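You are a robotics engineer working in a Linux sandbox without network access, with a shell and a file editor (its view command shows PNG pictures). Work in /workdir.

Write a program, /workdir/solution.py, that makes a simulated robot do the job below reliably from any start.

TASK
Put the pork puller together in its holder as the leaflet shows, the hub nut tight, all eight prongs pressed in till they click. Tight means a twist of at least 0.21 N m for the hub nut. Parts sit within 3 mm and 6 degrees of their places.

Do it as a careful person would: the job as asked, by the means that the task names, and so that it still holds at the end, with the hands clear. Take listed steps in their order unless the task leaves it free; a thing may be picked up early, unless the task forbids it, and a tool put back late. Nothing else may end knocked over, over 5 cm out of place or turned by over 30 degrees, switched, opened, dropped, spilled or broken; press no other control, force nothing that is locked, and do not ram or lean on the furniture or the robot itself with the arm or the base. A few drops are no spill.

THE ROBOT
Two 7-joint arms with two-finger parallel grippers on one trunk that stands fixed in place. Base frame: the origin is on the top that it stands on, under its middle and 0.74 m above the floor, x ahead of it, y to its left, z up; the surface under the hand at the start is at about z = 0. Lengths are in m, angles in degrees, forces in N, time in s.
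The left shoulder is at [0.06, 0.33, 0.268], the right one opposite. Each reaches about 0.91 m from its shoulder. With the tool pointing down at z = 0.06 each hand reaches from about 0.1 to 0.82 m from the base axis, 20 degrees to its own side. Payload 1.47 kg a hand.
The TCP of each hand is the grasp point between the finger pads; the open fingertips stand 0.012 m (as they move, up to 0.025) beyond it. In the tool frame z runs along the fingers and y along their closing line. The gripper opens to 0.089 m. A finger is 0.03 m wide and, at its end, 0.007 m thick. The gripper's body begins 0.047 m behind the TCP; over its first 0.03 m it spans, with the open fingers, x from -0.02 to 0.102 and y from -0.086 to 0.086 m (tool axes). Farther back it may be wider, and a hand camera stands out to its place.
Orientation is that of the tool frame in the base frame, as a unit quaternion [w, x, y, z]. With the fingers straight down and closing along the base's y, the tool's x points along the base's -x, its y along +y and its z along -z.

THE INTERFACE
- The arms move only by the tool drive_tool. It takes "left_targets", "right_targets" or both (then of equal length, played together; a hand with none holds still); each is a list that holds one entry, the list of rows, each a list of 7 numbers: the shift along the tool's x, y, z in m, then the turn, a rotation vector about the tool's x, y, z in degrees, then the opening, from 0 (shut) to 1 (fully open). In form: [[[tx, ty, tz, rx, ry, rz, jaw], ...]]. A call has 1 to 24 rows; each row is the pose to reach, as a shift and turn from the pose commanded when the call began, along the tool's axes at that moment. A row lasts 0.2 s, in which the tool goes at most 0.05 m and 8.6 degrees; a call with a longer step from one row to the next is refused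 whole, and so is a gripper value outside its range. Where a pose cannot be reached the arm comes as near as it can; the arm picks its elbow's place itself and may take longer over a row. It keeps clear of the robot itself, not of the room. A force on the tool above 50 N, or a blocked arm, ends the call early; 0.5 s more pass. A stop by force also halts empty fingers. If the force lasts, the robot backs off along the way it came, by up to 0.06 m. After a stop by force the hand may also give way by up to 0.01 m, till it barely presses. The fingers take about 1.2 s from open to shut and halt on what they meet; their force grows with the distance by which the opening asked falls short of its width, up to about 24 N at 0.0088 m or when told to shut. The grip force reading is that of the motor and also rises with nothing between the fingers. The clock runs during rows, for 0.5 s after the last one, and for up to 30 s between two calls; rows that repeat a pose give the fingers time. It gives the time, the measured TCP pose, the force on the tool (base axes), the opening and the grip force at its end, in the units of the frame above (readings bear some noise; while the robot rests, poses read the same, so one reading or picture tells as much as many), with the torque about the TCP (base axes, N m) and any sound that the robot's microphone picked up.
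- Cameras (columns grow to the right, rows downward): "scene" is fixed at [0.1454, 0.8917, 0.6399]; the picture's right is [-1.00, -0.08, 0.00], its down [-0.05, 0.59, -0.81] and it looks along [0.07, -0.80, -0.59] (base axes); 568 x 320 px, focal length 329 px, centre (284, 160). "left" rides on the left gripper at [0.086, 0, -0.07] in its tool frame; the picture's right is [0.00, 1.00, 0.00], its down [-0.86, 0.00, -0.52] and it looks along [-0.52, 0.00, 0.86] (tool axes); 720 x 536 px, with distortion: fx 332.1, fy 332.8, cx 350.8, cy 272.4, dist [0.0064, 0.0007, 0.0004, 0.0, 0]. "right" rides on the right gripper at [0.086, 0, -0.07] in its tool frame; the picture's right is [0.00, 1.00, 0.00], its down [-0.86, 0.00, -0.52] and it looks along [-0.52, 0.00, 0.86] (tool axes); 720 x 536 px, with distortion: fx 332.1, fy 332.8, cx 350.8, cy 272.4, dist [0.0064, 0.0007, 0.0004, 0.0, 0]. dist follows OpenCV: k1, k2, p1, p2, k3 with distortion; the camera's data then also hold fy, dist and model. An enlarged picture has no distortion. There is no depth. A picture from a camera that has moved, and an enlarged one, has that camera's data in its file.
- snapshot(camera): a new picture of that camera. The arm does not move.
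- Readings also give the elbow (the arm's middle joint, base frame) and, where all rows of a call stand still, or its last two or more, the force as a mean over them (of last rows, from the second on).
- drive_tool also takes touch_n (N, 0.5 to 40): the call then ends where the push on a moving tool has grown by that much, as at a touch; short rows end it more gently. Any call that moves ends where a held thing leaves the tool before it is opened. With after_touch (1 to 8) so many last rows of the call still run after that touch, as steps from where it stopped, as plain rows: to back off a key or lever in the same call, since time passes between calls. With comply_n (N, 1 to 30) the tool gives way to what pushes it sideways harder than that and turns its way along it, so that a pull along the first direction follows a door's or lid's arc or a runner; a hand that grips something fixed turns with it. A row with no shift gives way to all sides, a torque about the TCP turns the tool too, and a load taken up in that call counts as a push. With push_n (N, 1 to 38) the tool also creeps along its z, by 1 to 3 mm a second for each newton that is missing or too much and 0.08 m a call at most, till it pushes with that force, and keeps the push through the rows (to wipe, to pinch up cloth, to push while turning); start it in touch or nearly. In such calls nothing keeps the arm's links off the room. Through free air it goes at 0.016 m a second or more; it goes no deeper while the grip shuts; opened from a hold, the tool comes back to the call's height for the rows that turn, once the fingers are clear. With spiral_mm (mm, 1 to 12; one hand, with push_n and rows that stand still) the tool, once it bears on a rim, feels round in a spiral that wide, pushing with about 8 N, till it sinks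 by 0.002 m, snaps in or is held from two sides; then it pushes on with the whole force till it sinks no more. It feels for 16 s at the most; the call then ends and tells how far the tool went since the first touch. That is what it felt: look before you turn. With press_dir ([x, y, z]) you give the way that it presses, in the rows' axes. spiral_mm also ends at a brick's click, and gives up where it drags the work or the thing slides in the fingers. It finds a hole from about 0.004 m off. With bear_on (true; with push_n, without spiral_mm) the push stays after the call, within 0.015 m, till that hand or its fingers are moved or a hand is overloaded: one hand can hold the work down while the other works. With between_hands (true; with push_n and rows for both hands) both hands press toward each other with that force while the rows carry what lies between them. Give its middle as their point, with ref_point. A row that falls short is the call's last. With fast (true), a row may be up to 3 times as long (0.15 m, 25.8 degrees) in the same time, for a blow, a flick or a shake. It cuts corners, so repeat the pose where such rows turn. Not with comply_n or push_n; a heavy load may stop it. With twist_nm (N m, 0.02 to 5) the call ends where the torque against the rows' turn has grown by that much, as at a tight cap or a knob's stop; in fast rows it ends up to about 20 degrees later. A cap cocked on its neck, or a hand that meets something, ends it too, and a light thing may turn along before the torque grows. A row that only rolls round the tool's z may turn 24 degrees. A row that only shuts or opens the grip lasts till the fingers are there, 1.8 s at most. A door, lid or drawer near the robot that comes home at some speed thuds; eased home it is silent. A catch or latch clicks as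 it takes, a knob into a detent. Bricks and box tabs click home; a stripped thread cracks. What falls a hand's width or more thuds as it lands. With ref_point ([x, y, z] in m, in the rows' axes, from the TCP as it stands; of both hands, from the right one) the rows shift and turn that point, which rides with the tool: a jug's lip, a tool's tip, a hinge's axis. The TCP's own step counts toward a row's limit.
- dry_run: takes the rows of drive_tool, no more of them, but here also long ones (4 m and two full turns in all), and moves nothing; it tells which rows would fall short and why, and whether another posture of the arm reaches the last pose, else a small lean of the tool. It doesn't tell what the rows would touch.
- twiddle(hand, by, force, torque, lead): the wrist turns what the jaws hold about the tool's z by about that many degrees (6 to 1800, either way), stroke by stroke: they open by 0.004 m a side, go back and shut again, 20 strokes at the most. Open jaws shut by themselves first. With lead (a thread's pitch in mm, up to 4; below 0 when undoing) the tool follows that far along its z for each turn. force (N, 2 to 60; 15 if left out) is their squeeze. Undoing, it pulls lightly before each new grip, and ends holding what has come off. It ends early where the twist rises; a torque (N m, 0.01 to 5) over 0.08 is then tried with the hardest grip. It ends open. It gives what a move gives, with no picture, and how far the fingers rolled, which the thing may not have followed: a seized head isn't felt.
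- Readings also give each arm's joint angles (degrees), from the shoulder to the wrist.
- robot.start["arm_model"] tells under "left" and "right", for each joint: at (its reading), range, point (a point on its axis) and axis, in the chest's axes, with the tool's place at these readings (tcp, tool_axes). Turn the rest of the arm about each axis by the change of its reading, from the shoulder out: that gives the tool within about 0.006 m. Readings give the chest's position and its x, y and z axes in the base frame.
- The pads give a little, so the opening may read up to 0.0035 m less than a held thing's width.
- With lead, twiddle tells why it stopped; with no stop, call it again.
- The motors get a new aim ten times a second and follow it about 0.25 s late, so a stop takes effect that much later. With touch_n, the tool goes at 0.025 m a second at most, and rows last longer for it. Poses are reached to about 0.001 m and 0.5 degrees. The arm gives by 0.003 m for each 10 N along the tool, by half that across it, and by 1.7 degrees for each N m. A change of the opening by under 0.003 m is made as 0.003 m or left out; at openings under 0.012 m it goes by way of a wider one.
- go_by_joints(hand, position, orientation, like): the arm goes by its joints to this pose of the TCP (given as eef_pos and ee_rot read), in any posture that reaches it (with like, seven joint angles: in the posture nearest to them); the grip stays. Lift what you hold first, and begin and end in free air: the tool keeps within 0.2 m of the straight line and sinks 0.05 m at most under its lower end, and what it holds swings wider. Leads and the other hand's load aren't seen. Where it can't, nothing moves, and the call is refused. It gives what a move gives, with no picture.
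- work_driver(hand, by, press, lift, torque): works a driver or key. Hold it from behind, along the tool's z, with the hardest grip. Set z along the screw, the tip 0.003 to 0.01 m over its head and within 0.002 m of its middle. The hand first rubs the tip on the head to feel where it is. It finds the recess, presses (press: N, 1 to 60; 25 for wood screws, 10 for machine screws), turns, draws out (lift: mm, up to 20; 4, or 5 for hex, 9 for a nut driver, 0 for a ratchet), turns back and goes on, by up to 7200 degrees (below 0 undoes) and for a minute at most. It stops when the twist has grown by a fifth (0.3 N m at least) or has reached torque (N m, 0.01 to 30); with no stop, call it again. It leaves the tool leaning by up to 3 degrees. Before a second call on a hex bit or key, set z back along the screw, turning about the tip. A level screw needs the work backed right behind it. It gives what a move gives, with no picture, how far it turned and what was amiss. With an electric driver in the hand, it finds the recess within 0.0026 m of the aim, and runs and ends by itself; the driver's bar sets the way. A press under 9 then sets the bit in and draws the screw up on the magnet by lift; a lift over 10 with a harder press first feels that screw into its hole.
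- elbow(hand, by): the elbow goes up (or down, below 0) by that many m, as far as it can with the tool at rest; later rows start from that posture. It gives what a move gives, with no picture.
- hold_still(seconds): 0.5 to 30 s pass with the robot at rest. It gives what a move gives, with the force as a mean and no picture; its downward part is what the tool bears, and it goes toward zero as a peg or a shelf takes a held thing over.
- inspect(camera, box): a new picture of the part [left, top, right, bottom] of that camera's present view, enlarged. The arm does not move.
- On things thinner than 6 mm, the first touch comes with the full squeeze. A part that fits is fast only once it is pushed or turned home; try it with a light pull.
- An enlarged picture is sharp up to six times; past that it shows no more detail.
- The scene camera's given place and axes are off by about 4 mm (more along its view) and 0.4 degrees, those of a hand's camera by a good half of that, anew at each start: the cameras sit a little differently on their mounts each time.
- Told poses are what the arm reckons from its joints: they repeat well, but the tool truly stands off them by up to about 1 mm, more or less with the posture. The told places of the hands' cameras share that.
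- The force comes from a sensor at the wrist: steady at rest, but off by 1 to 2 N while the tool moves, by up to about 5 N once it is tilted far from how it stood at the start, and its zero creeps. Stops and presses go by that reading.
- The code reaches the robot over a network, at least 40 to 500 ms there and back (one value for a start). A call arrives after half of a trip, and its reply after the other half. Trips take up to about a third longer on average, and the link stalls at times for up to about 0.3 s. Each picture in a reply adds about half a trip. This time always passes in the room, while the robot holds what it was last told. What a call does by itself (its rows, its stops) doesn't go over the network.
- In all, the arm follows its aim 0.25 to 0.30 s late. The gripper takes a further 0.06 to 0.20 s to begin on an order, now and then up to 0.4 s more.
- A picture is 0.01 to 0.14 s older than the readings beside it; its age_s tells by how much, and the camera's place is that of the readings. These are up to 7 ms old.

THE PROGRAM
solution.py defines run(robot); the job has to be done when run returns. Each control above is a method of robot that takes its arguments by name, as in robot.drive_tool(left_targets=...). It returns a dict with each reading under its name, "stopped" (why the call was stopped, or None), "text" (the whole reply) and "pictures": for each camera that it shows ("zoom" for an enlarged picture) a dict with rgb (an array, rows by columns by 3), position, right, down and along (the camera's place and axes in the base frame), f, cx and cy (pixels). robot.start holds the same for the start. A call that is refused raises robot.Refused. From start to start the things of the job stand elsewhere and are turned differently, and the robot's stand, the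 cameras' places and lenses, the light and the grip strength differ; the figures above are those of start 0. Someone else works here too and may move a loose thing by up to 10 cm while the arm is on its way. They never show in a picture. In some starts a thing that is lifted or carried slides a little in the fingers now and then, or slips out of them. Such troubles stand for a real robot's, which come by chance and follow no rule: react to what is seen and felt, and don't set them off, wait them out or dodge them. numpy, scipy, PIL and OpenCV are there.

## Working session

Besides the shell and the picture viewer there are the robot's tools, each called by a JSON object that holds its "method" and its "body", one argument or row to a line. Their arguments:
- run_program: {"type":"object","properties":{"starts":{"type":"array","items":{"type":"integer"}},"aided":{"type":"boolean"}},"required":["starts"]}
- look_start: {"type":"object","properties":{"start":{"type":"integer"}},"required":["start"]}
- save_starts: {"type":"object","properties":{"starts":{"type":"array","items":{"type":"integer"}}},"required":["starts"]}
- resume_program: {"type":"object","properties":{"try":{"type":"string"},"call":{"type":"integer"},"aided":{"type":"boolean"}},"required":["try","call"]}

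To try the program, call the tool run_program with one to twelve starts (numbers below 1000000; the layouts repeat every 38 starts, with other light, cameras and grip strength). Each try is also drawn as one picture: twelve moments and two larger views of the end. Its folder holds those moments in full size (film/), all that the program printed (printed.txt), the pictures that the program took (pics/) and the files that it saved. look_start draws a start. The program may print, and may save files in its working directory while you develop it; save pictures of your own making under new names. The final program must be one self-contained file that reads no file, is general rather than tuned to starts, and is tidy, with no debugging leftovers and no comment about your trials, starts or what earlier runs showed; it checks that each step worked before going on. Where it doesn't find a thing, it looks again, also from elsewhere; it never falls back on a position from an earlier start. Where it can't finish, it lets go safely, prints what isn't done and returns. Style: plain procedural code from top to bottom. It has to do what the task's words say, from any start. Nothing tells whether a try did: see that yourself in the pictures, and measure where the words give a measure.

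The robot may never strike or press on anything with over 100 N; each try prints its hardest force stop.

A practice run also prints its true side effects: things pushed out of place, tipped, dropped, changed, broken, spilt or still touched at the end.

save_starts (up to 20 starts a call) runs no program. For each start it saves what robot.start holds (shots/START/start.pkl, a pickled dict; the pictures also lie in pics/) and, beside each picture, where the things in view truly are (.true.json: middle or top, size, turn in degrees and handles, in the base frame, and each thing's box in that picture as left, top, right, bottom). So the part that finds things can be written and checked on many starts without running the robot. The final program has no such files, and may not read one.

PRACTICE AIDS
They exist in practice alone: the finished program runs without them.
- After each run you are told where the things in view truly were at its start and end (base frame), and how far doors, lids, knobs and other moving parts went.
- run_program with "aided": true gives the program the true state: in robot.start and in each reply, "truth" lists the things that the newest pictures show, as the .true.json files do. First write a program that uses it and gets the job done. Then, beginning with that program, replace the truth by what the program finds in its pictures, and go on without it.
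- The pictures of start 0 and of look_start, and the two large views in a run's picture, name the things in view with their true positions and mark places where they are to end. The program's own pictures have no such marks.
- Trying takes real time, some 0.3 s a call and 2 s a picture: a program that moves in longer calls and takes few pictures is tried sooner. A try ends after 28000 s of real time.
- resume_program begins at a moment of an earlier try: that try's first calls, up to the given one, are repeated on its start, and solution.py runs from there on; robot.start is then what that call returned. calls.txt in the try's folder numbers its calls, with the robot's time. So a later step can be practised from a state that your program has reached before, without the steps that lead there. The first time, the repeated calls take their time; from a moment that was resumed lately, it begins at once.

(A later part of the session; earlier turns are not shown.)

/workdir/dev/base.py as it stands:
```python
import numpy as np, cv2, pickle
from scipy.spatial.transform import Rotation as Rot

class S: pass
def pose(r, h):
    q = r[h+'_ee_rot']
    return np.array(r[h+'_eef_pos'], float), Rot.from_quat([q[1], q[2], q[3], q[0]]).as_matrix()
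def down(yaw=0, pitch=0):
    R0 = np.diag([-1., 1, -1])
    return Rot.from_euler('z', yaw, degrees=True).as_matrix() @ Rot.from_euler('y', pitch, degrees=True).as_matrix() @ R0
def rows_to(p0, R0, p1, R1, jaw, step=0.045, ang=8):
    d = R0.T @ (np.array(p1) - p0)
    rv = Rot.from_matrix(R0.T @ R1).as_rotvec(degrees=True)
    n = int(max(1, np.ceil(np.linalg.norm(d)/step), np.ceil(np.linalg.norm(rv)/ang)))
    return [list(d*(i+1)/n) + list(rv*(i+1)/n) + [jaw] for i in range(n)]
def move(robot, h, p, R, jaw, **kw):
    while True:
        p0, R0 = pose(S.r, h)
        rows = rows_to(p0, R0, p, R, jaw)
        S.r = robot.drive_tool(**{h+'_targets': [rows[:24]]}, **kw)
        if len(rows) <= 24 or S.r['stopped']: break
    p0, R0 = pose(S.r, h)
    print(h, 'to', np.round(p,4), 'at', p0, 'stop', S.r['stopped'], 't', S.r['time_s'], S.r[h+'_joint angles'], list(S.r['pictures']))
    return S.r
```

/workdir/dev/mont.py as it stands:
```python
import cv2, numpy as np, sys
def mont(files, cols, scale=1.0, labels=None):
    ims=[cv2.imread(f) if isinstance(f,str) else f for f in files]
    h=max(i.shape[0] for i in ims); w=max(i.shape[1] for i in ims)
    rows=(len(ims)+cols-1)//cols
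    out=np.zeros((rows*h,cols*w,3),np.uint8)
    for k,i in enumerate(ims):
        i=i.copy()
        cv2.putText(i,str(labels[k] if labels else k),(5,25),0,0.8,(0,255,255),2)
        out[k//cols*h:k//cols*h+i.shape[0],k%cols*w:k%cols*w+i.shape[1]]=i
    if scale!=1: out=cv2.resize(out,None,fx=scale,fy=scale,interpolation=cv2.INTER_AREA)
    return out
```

View /workdir/dev/m0.png

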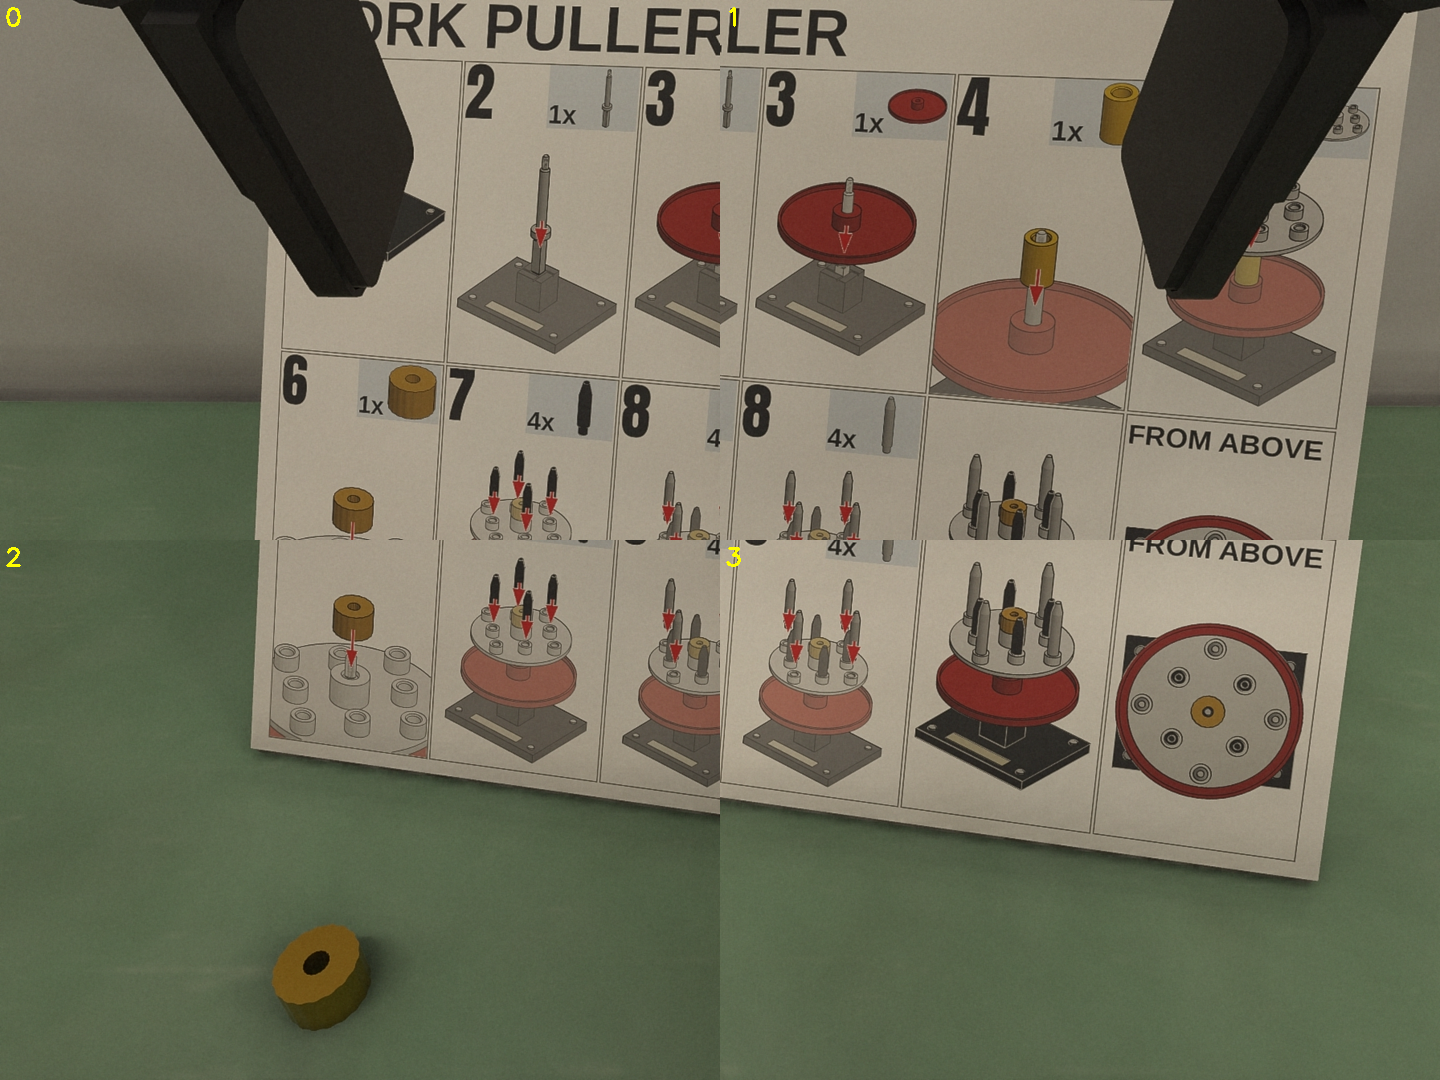

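View /workdir/dev/m1.png

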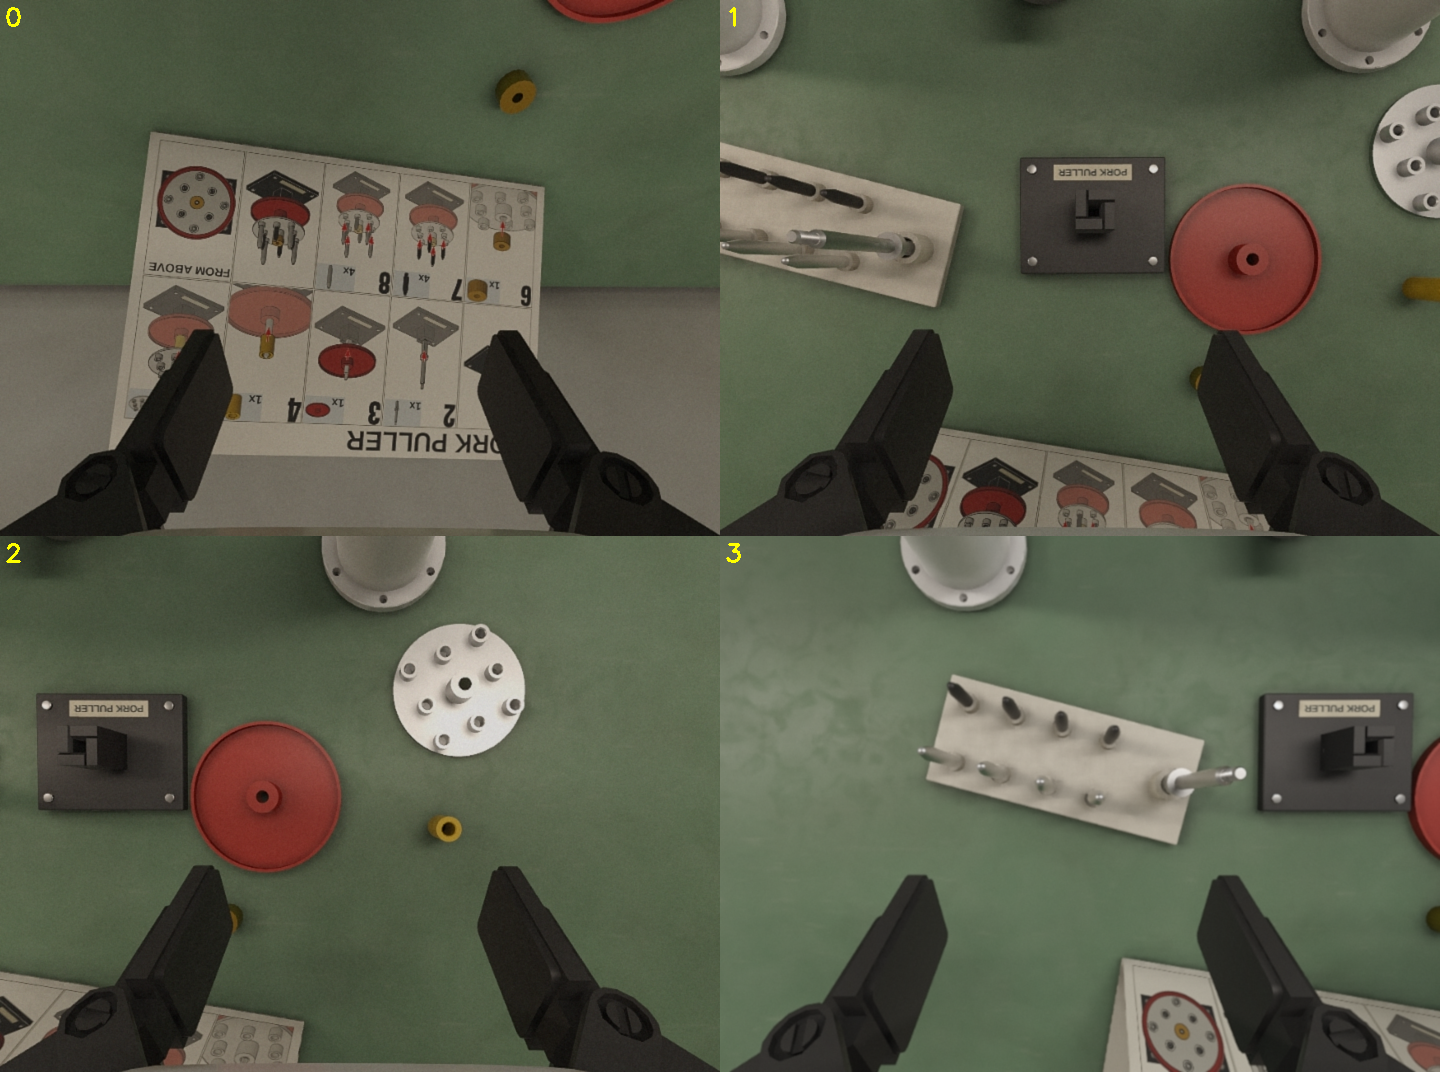

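```bash
cd /workdir; cat >> dev/base.py <<'E'
def proj(c, P):
    d = np.asarray(P, float) - c['position']
    z = d @ c['along']
    x, y = d @ c['right'] / z, d @ c['down'] / z
    if 'dist' in c:
        k1,k2,p1,p2,k3 = c['dist']; r2=x*x+y*y; k=1+k1*r2+k2*r2*r2
        x,y = x*k+2*p1*x*y+p2*(r2+2*x*x), y*k+p1*(r2+2*y*y)+2*p2*x*y
    return np.stack([c['cx']+c['f']*x, c['cy']+c.get('fy',c['f'])*y],-1)
def zoom(robot, h, P, w, c=None):
    c = c or robot.snapshot(camera=h)['pictures'][h]
    u,v = proj(c,P)
    u=np.clip(u,w/2,720-w/2); v=np.clip(v,w*3/8,536-w*3/8)
    r = robot.inspect(camera=h, box=[int(u-w/2),int(v-w*3/8),int(u+w/2),int(v+w*3/8)])
    return c
def campose(P, dist, yaw, pitch):
    R = down(yaw,pitch)
    al = R@np.array([-0.517,0,0.856])
    return np.array(P)-al*dist-R@np.array([0.086,0,-0.07]), R
E
cat dev/base.py > solution.py; cat >> solution.py <<'E'
def run(robot):
    S.r = robot.start
    move(robot,'left',[0.44,0.03,0.27],down(0,-25),1)
    c=robot.snapshot(camera='left')['pictures']['left']
    move(robot,'left',[0.40,0.03,0.27],down(0,-25),1)
    for b in ([130,140,270,245],[230,140,370,245],[330,155,470,260],[420,170,560,275],[350,290,490,395],[260,290,400,395]):
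        r=robot.inspect(camera='left',box=b)
    for P,d,w in (([0.245,0.045,0.05],0.2,120),([0.316,0.209,0.02],0.2,120),([0.444,0.169,0.018],0.2,120),([0.346,0.391,0.036],0.2,120),([0.205,0.409,0.02],0.2,120)):
        move(robot,'left',*campose(P,d,0,30),1)
        c=zoom(robot,'left',P,w)
    zoom(robot,'left',P,320)
    move(robot,'left',[0.36,0.3,0.27],down(0,0),1)
    move(robot,'right',[0.36,-0.3,0.27],down(0,0),1)
    P=[0.304,-0.128,0.15]
    move(robot,'right',*campose(P,0.22,0,30),1)
    c=zoom(robot,'right',P,120)
    move(robot,'right',[0.22,-0.25,0.2],down(60,0),1)
    c=zoom(robot,'right',P,120)
    zoom(robot,'right',[0.304,-0.128,0.09],160,c)
    zoom(robot,'right',[0.304,-0.128,0.05],120,c)
    zoom(robot,'right',[0.258,-0.183,0.043],120,c)
    zoom(robot,'right',[0.316,-0.199,0.054],120,c)
E
```

```text
(no output)
```

{"method": "run_program", "body": {
  "starts": [0],
  "aided": true
}}

```text
start 0: the program ran to its end; ended at 24 s after 38 calls; force stops 0; side effects: none; picture: runs/005_start0/film.png
truly, at the start (base frame, m): drive shaft middle [0.304, -0.128, 0.092], turned -105.0 degrees; splash guard middle [0.316, 0.209, 0.011], turned 164.0 degrees; spacer sleeve middle [0.346, 0.391, 0.018], turned 82.0 degrees; prong disc middle [0.205, 0.409, 0.012], turned -109.0 degrees; hub nut middle [0.444, 0.169, 0.009], turned -92.0 degrees; long prong middle [0.304, -0.245, 0.054], turned -105.0 degrees; long prong middle [0.292, -0.291, 0.054], turned -105.0 degrees; long prong middle [0.28, -0.338, 0.054], turned -105.0 degrees; short prong middle [0.258, -0.183, 0.043], turned -105.0 degrees; short prong middle [0.246, -0.23, 0.043], turned -105.0 degrees; short prong middle [0.234, -0.276, 0.043], turned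 -105.0 degrees; short prong middle [0.222, -0.323, 0.043], turned -105.0 degrees; leaflet middle [0.614, 0.026, 0.133], turned -99.0 degrees; drying rack middle [0.278, -0.227, 0.022], turned -105.0 degrees
truly, at the end (base frame, m): drive shaft middle [0.304, -0.128, 0.092], turned -105.0 degrees; splash guard middle [0.316, 0.209, 0.011], turned 164.0 degrees; spacer sleeve middle [0.346, 0.391, 0.018], turned 82.0 degrees; prong disc middle [0.205, 0.409, 0.012], turned -109.0 degrees; hub nut middle [0.444, 0.169, 0.009], turned -92.0 degrees; long prong middle [0.316, -0.199, 0.054], turned -105.0 degrees; long prong middle [0.304, -0.245, 0.054], turned -105.0 degrees; long prong middle [0.292, -0.291, 0.054], turned -105.0 degrees; long prong middle [0.28, -0.338, 0.054], turned -105.0 degrees; short prong middle [0.258, -0.183, 0.043], turned -105.0 degrees; short prong middle [0.246, -0.23, 0.043], turned -105.0 degrees; short prong middle [0.234, -0.276, 0.043], turned -105.0 degrees; short prong middle [0.222, -0.323, 0.043], turned -105.0 degrees; drying rack middle [0.278, -0.227, 0.022], turned -105.0 degrees; leaflet middle [0.614, 0.026, 0.133], turned -99.0 degrees
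left to [0.44 0.03 0.27] at [0.4408 0.0303 0.2706] stop None t 1.4 [10.7, -12.9, 31.7, 128.5, -14.2, 45.0, -128.4] []
left to [0.4  0.03 0.27] at [0.399  0.03   0.2691] stop None t 2.4 [14.1, -19.8, 31.8, 134.2, -10.8, 45.3, -127.9] []
left to [0.2805 0.045  0.1463] at [0.28   0.0449 0.1475] stop None t 5.0 [18.4, 3.1, 22.4, 127.8, 18.8, 73.6, -148.3] []
left to [0.3515 0.209  0.1163] at [0.3517 0.2095 0.1156] stop None t 7.0 [6.1, 3.9, 10.5, 131.8, 8.0, 73.6, -167.2] []
left to [0.4795 0.169  0.1143] at [0.4792 0.1681 0.1153] stop None t 9.1 [7.6, 27.1, 10.9, 99.6, 4.0, 82.5, -163.2] []
left to [0.3815 0.391  0.1323] at [0.3819 0.3913 0.1317] stop None t 11.4 [-78.1, 14.8, 72.7, 127.0, -15.1, 79.5, -175.3] []
left to [0.2405 0.409  0.1163] at [0.2402 0.4096 0.1156] stop None t 13.8 [-128.7, 41.5, 115.1, 152.5, -34.8, 86.4, -162.0] []
left to [0.36 0.3  0.27] at [0.3608 0.3005 0.2699] stop None t 16.6 [-123.2, 46.9, 142.2, 139.6, -27.0, 81.5, -146.8] []
right to [ 0.36 -0.3   0.27] at [ 0.3593 -0.2998  0.2699] stop None t 18.0 [59.1, -48.5, -38.9, 139.7, -28.5, 82.6, -144.9] []
right to [ 0.3391 -0.128   0.2663] at [ 0.3394 -0.1287  0.2671] stop None t 20.3 [83.3, -5.8, -54.8, 114.1, 9.7, 95.9, -151.8] []
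right to [ 0.22 -0.25  0.2 ] at [ 0.2196 -0.2504  0.1998] stop None t 22.9 [78.4, -83.9, -35.2, 164.0, -35.3, 96.7, -170.7] []
```

View /workdir/runs/004_start0/film.png

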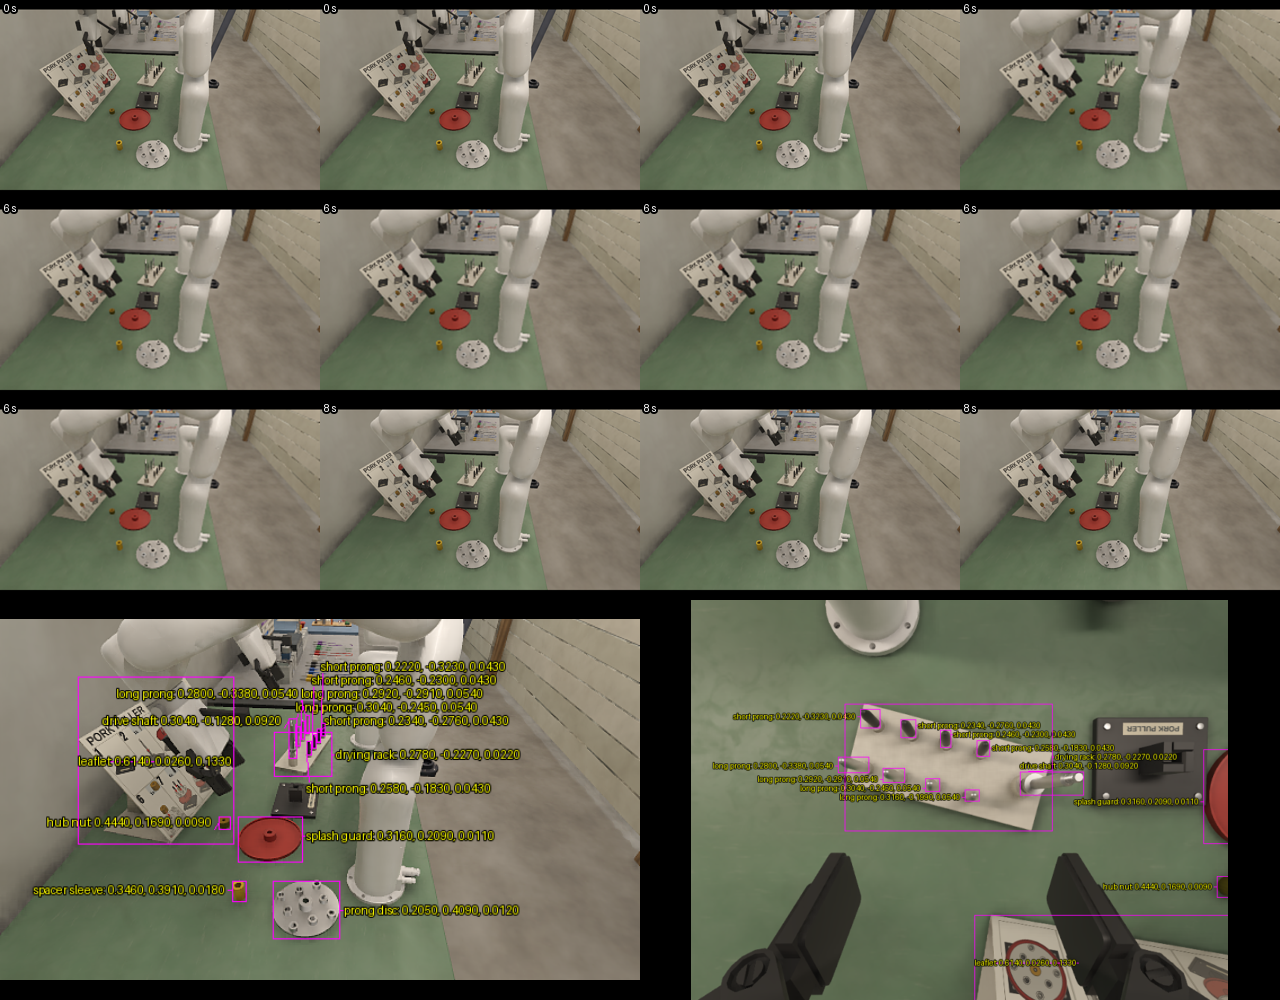

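```bash
cd /workdir; python3 -c "
import sys,glob; sys.path.insert(0,'dev')
from mont import *
f=sorted(glob.glob('runs/005_start0/pics/*zoom*.png'))
print(len(f))
ims=[cv2.rotate(cv2.imread(x),cv2.ROTATE_180) for x in f]
cv2.imwrite('dev/m0.png',mont(ims[:6],3,0.9))
cv2.imwrite('dev/m1.png',mont(ims[6:12],3,0.9))
cv2.imwrite('dev/m2.png',mont(ims[12:],3,0.9))
"
```

```text
18
```

View /workdir/dev/m0.png

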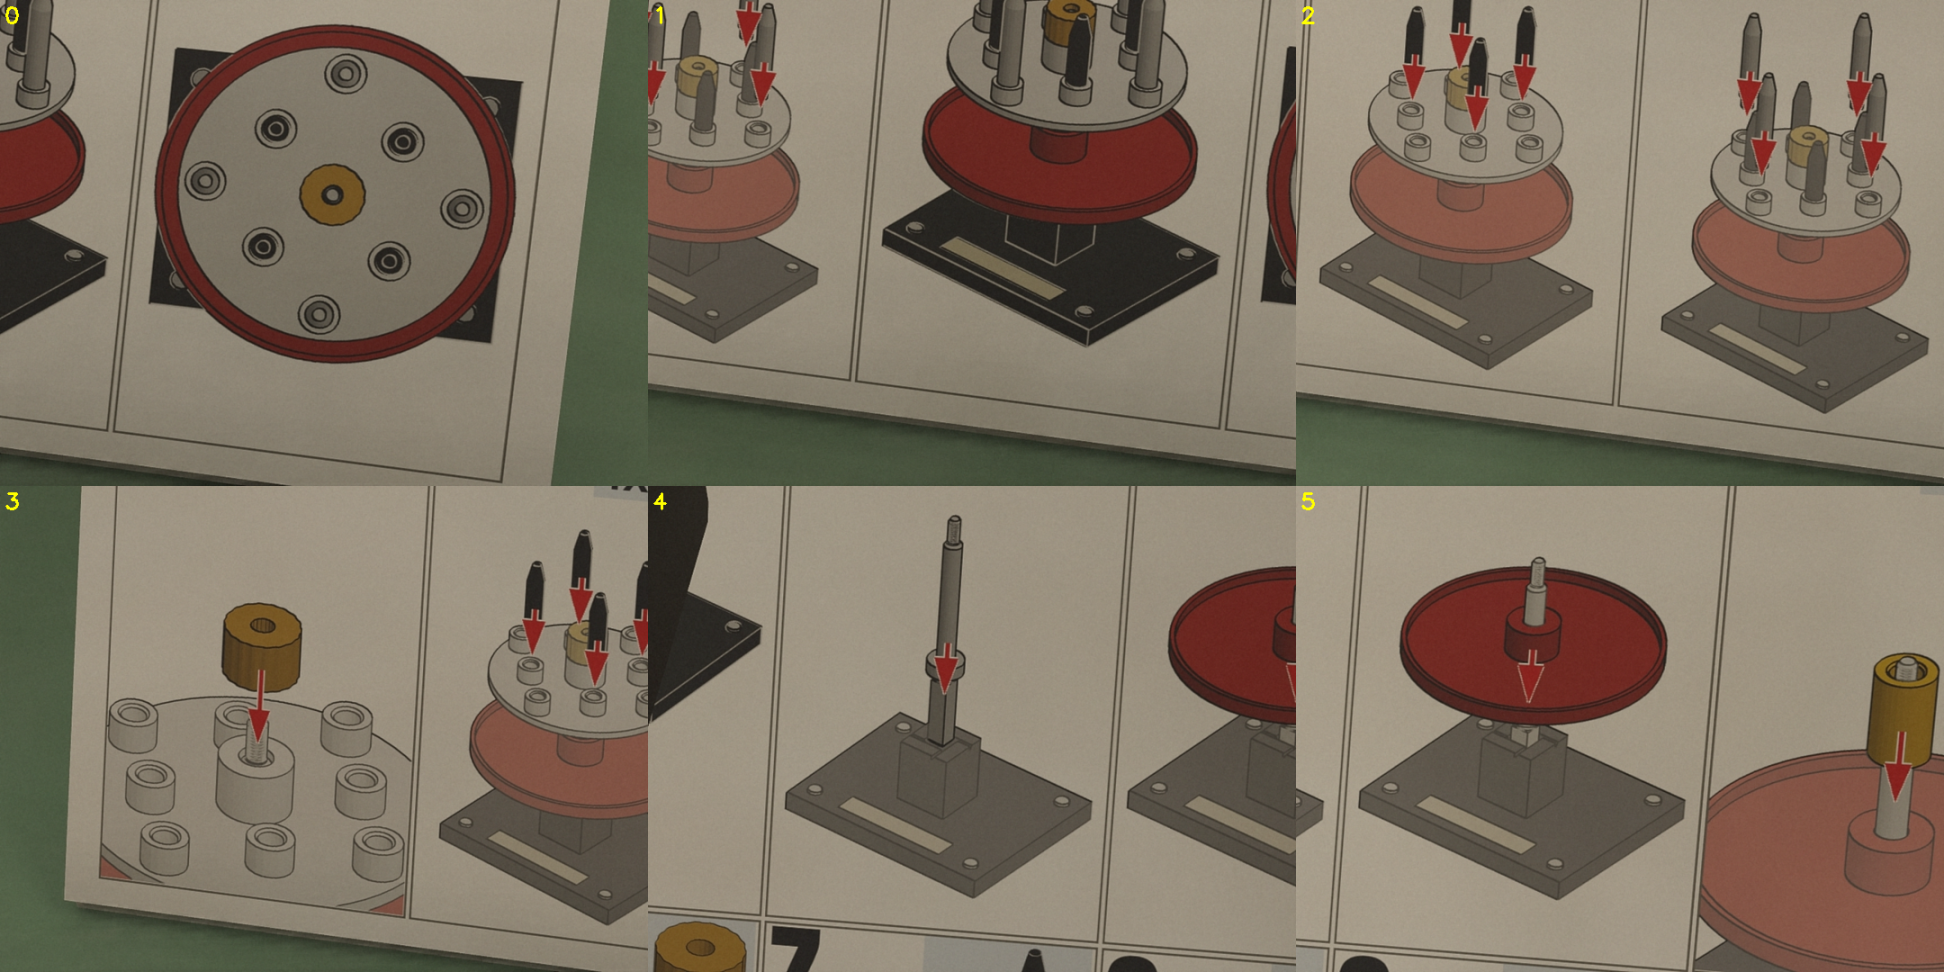

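View /workdir/dev/m1.png

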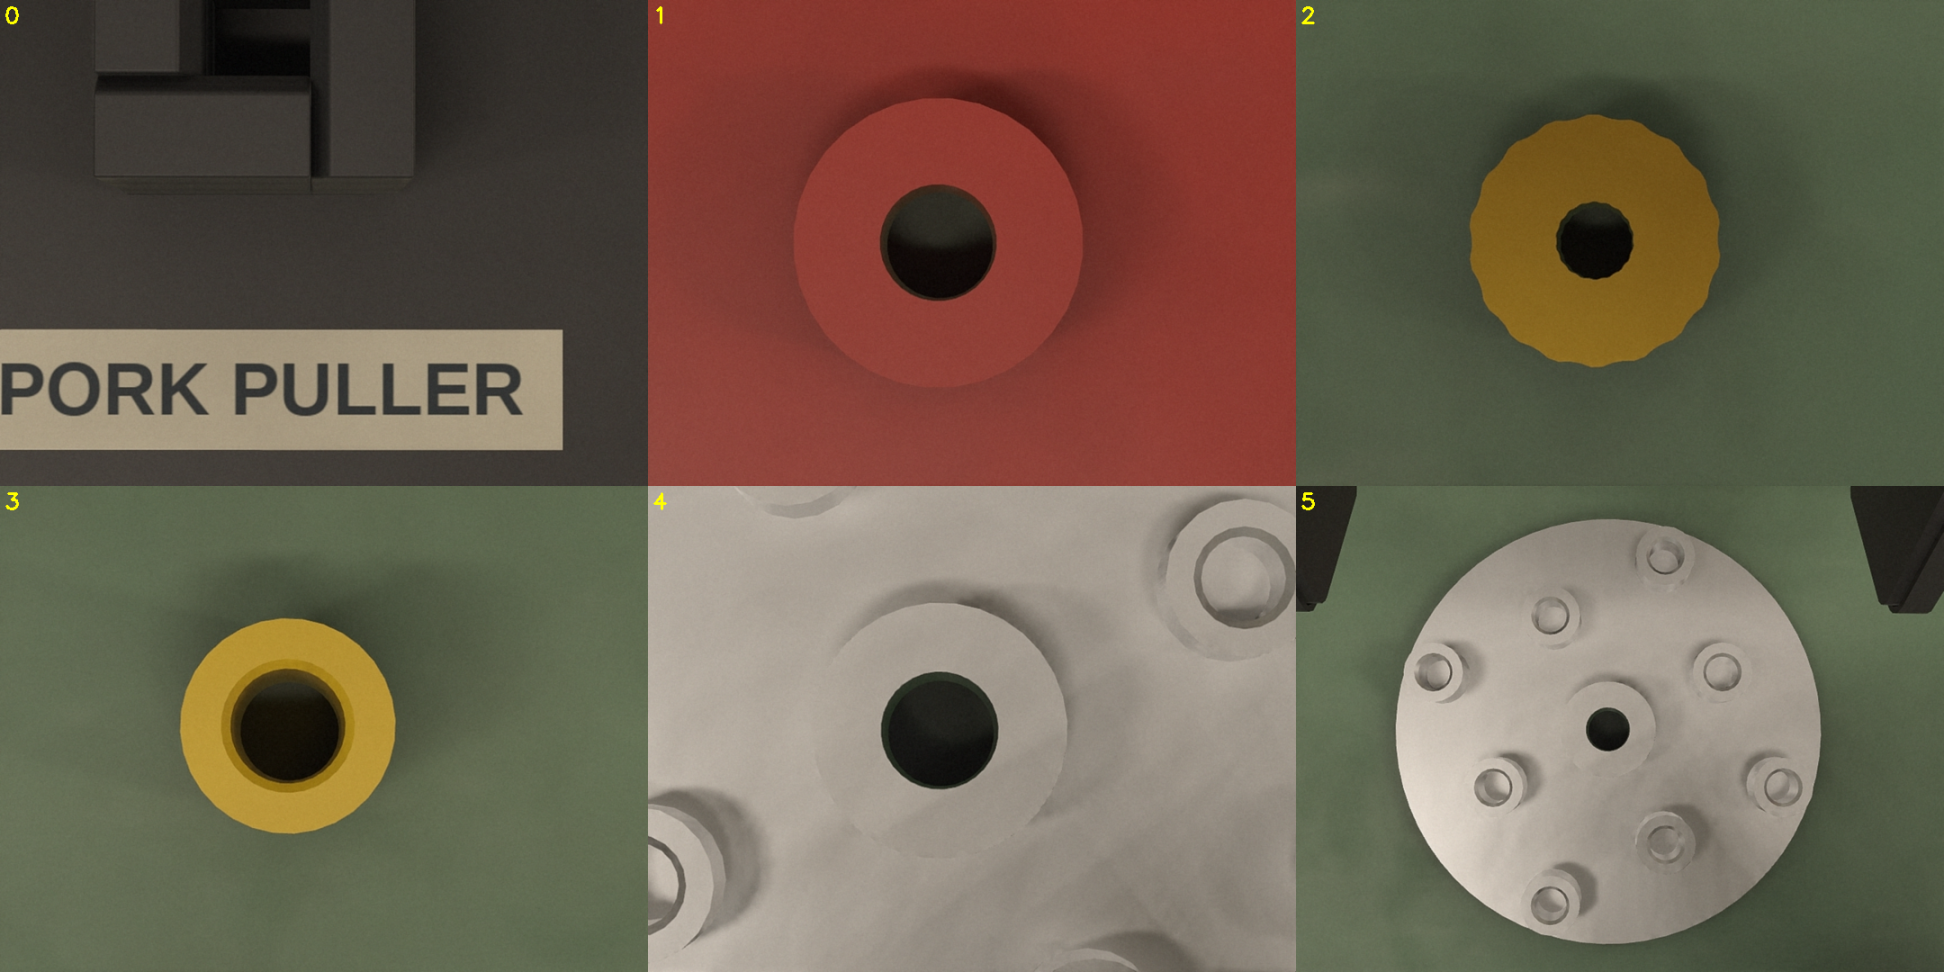

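View /workdir/dev/m2.png

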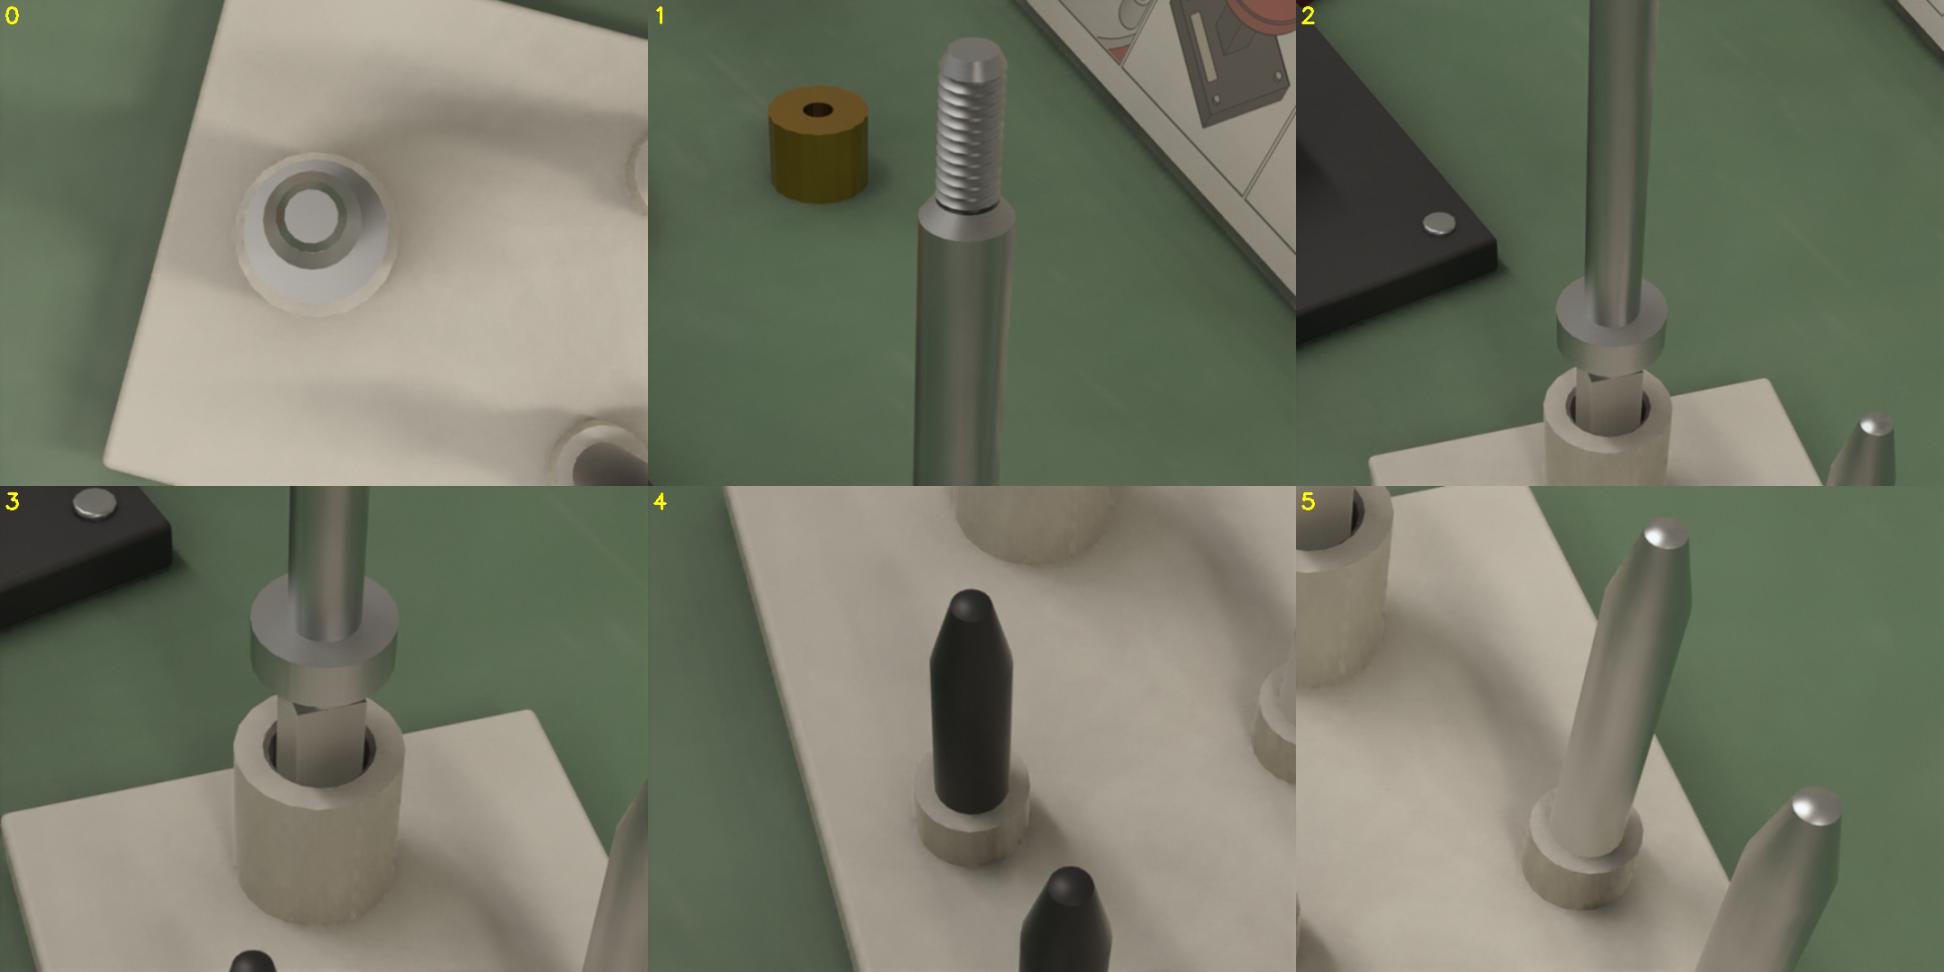

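```bash
cd /workdir; python3 -c "
import sys,glob,json,pickle,collections; sys.path.insert(0,'dev')
from mont import *
D=collections.defaultdict(set)
for i in range(38):
    for c in ('scene','left','right'):
        for x in json.load(open(f'shots/{i}/pics/000_{c}.true.json'))['things']:
            D[x['name']].add((tuple(x['size']),tuple(x['foot_top_z']),x['tilt']))
    d=pickle.load(open(f'shots/{i}/start.pkl','rb'))
    p=d['pictures']['left'];q=d['pictures']['right']
    if i<38: print(i,d['left_eef_pos'],d['right_eef_pos'],d['chest position'],p['rgb'].shape,p['f'],p['cx'],p['cy'],p.get('dist',[0])[:2],q['f'])
for k,v in D.items(): print(k,v)
cv2.imwrite('dev/m0.png',mont([f'shots/{i}/pics/000_scene.png' for i in range(12,38)],5,0.68,list(range(12,38))))
"
```

```text
0 [0.4999, 0.0907, 0.3142] [0.4838, -0.3653, 0.2694] [0.0001, 0.0, 0.2682] (536, 720, 3) 332.1 350.8 272.4 [0.0064 0.0007] 332.1
1 [0.358, 0.2933, 0.3468] [0.3868, -0.0613, 0.2995] [-0.0, 0.0001, 0.268] (536, 720, 3) 332.1 350.8 272.4 [0.0064 0.0007] 332.1
2 [0.4629, -0.0103, 0.2893] [0.0683, -0.7305, 0.3233] [0.0001, -0.0, 0.2679] (536, 720, 3) 332.1 350.8 272.4 [0.0064 0.0007] 332.1
3 [0.3983, 0.236, 0.2713] [0.3876, -0.0501, 0.306] [0.0001, -0.0002, 0.2679] (536, 720, 3) 332.1 350.8 272.4 [0.0064 0.0007] 332.1
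4 [0.3874, -0.0562, 0.3245] [0.0678, -0.7307, 0.311] [0.0, 0.0001, 0.268] (536, 720, 3) 332.1 350.8 272.4 [0.0064 0.0007] 332.1
5 [0.4618, -0.0273, 0.2605] [0.0685, -0.7307, 0.3217] [0.0001, 0.0, 0.2679] (536, 720, 3) 332.1 350.8 272.4 [0.0064 0.0007] 332.1
6 [0.3191, 0.0325, 0.3668] [0.4383, -0.4594, 0.3162] [-0.0, -0.0001, 0.2679] (536, 720, 3) 332.1 350.8 272.4 [0.0064 0.0007] 332.1
7 [0.4619, 0.0317, 0.2789] [0.4527, -0.3899, 0.2973] [0.0001, 0.0, 0.268] (536, 720, 3) 332.1 350.8 272.4 [0.0064 0.0007] 332.1
8 [0.3183, -0.0346, 0.3654] [0.0687, -0.7303, 0.2893] [-0.0002, 0.0002, 0.268] (536, 720, 3) 332.1 350.8 272.4 [0.0064 0.0007] 332.1
9 [0.4624, 0.0087, 0.2699] [0.4333, -0.4726, 0.2586] [-0.0001, 0.0001, 0.2681] (536, 720, 3) 332.1 350.8 272.4 [0.0064 0.0007] 332.1
10 [0.3848, -0.0716, 0.3463] [0.0684, -0.7304, 0.3273] [-0.0, 0.0001, 0.268] (536, 720, 3) 332.1 350.8 272.4 [0.0064 0.0007] 332.1
11 [0.4562, -0.0797, 0.279] [0.0679, -0.7305, 0.3471] [-0.0, 0.0001, 0.268] (536, 720, 3) 332.1 350.8 272.4 [0.0064 0.0007] 332.1
12 [0.3876, -0.0548, 0.3239] [0.0682, -0.7306, 0.261] [0.0001, 0.0002, 0.2681] (536, 720, 3) 332.1 350.8 272.4 [0.0064 0.0007] 332.1
13 [0.4614, -0.034, 0.2926] [0.1863, -0.7101, 0.3367] [0.0001, 0.0, 0.2681] (536, 720, 3) 332.1 350.8 272.4 [0.0064 0.0007] 332.1
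14 [0.4265, 0.497, 0.317] [0.3856, 0.0652, 0.3662] [0.0002, -0.0001, 0.2679] (536, 720, 3) 332.1 350.8 272.4 [0.0064 0.0007] 332.1
15 [0.3532, 0.4365, 0.3418] [0.4625, -0.0013, 0.3392] [-0.0, -0.0001, 0.2681] (536, 720, 3) 332.1 350.8 272.4 [0.0064 0.0007] 332.1
16 [0.4044, 0.5062, 0.3037] [0.4565, 0.0769, 0.2821] [-0.0001, -0.0, 0.2681] (536, 720, 3) 332.1 350.8 272.4 [0.0064 0.0007] 332.1
17 [0.4209, 0.3279, 0.2697] [0.5412, -0.0322, 0.2929] [-0.0001, -0.0001, 0.268] (536, 720, 3) 332.1 350.8 272.4 [0.0064 0.0007] 332.1
18 [0.403, 0.4552, 0.3641] [0.4615, 0.0335, 0.3386] [0.0002, -0.0001, 0.2678] (536, 720, 3) 332.1 350.8 272.4 [0.0064 0.0007] 332.1
19 [0.3711, 0.2775, 0.3494] [0.4625, -0.0146, 0.2974] [0.0, 0.0001, 0.268] (536, 720, 3) 332.1 350.8 272.4 [0.0064 0.0007] 332.1
20 [0.3883, -0.0518, 0.3172] [0.3568, -0.3856, 0.3249] [-0.0, -0.0001, 0.2681] (536, 720, 3) 332.1 350.8 272.4 [0.0064 0.0007] 332.1
21 [0.1864, 0.7101, 0.276] [0.3907, 0.032, 0.3547] [-0.0, -0.0001, 0.268] (536, 720, 3) 332.1 350.8 272.4 [0.0064 0.0007] 332.1
22 [0.3694, 0.4504, 0.3622] [0.4626, -0.0104, 0.28] [-0.0, -0.0, 0.2679] (536, 720, 3) 332.1 350.8 272.4 [0.0064 0.0007] 332.1
23 [0.3173, -0.0421, 0.3653] [0.186, -0.7101, 0.3655] [0.0001, 0.0002, 0.2681] (536, 720, 3) 332.1 350.8 272.4 [0.0064 0.0007] 332.1
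24 [0.462, -0.0261, 0.3233] [0.311, -0.468, 0.2566] [0.0, -0.0, 0.268] (536, 720, 3) 332.1 350.8 272.4 [0.0064 0.0007] 332.1
25 [0.5225, 0.408, 0.2769] [0.4884, -0.0875, 0.3098] [-0.0001, 0.0, 0.268] (536, 720, 3) 332.1 350.8 272.4 [0.0064 0.0007] 332.1
26 [0.3878, -0.0529, 0.303] [0.3683, -0.4751, 0.3138] [0.0001, -0.0001, 0.2677] (536, 720, 3) 332.1 350.8 272.4 [0.0064 0.0007] 332.1
27 [0.4007, 0.2305, 0.3189] [0.4246, -0.184, 0.2844] [-0.0001, -0.0, 0.2679] (536, 720, 3) 332.1 350.8 272.4 [0.0064 0.0007] 332.1
28 [0.3857, -0.0679, 0.3379] [0.383, -0.397, 0.2997] [-0.0001, -0.0001, 0.2679] (536, 720, 3) 332.1 350.8 272.4 [0.0064 0.0007] 332.1
29 [0.4572, 0.2429, 0.3275] [0.4424, -0.1355, 0.2752] [0.0001, 0.0001, 0.2682] (536, 720, 3) 332.1 350.8 272.4 [0.0064 0.0007] 332.1
30 [0.4618, 0.0307, 0.2611] [0.4321, -0.4397, 0.3013] [0.0, -0.0001, 0.2679] (536, 720, 3) 332.1 350.8 272.4 [0.0064 0.0007] 332.1
31 [0.3234, 0.4252, 0.3664] [0.4619, 0.0285, 0.342] [0.0001, 0.0001, 0.268] (536, 720, 3) 332.1 350.8 272.4 [0.0064 0.0007] 332.1
32 [0.3641, 0.2859, 0.313] [0.4634, -0.0088, 0.3365] [-0.0, 0.0001, 0.2679] (536, 720, 3) 332.1 350.8 272.4 [0.0064 0.0007] 332.1
33 [0.4544, -0.0881, 0.27] [0.1864, -0.71, 0.3199] [-0.0, 0.0, 0.2681] (536, 720, 3) 332.1 350.8 272.4 [0.0064 0.0007] 332.1
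34 [0.3901, -0.0304, 0.3186] [0.068, -0.7303, 0.3227] [0.0001, 0.0, 0.2679] (536, 720, 3) 332.1 350.8 272.4 [0.0064 0.0007] 332.1
35 [0.3743, 0.1126, 0.3252] [0.4125, -0.2082, 0.274] [0.0, -0.0, 0.268] (536, 720, 3) 332.1 350.8 272.4 [0.0064 0.0007] 332.1
36 [0.39, -0.0376, 0.2943] [0.068, -0.7301, 0.3329] [0.0002, -0.0001, 0.2678] (536, 720, 3) 332.1 350.8 272.4 [0.0064 0.0007] 332.1
37 [0.4536, -0.0909, 0.2814] [0.4004, -0.5292, 0.3059] [-0.0001, 0.0003, 0.2681] (536, 720, 3) 332.1 350.8 272.4 [0.0064 0.0007] 332.1
drive shaft {((0.024, 0.024, 0.156), (0.014, 0.17), 0)}
splash guard {((0.156, 0.156, 0.022), (0.0, 0.022), 0)}
spacer sleeve {((0.024, 0.024, 0.036), (0.0, 0.036), 0)}
prong disc {((0.136, 0.136, 0.024), (0.0, 0.024), 0)}
hub nut {((0.028, 0.028, 0.018), (0.0, 0.018), 0)}
long prong {((0.012, 0.012, 0.078), (0.015, 0.093), 0)}
short prong {((0.012, 0.012, 0.056), (0.015, 0.071), 0)}
leaflet {((0.42, 0.193, 0.265), (0.0, 0.265), 0)}
drying rack {((0.265, 0.11, 0.044), (0.0, 0.044), 0)}
```

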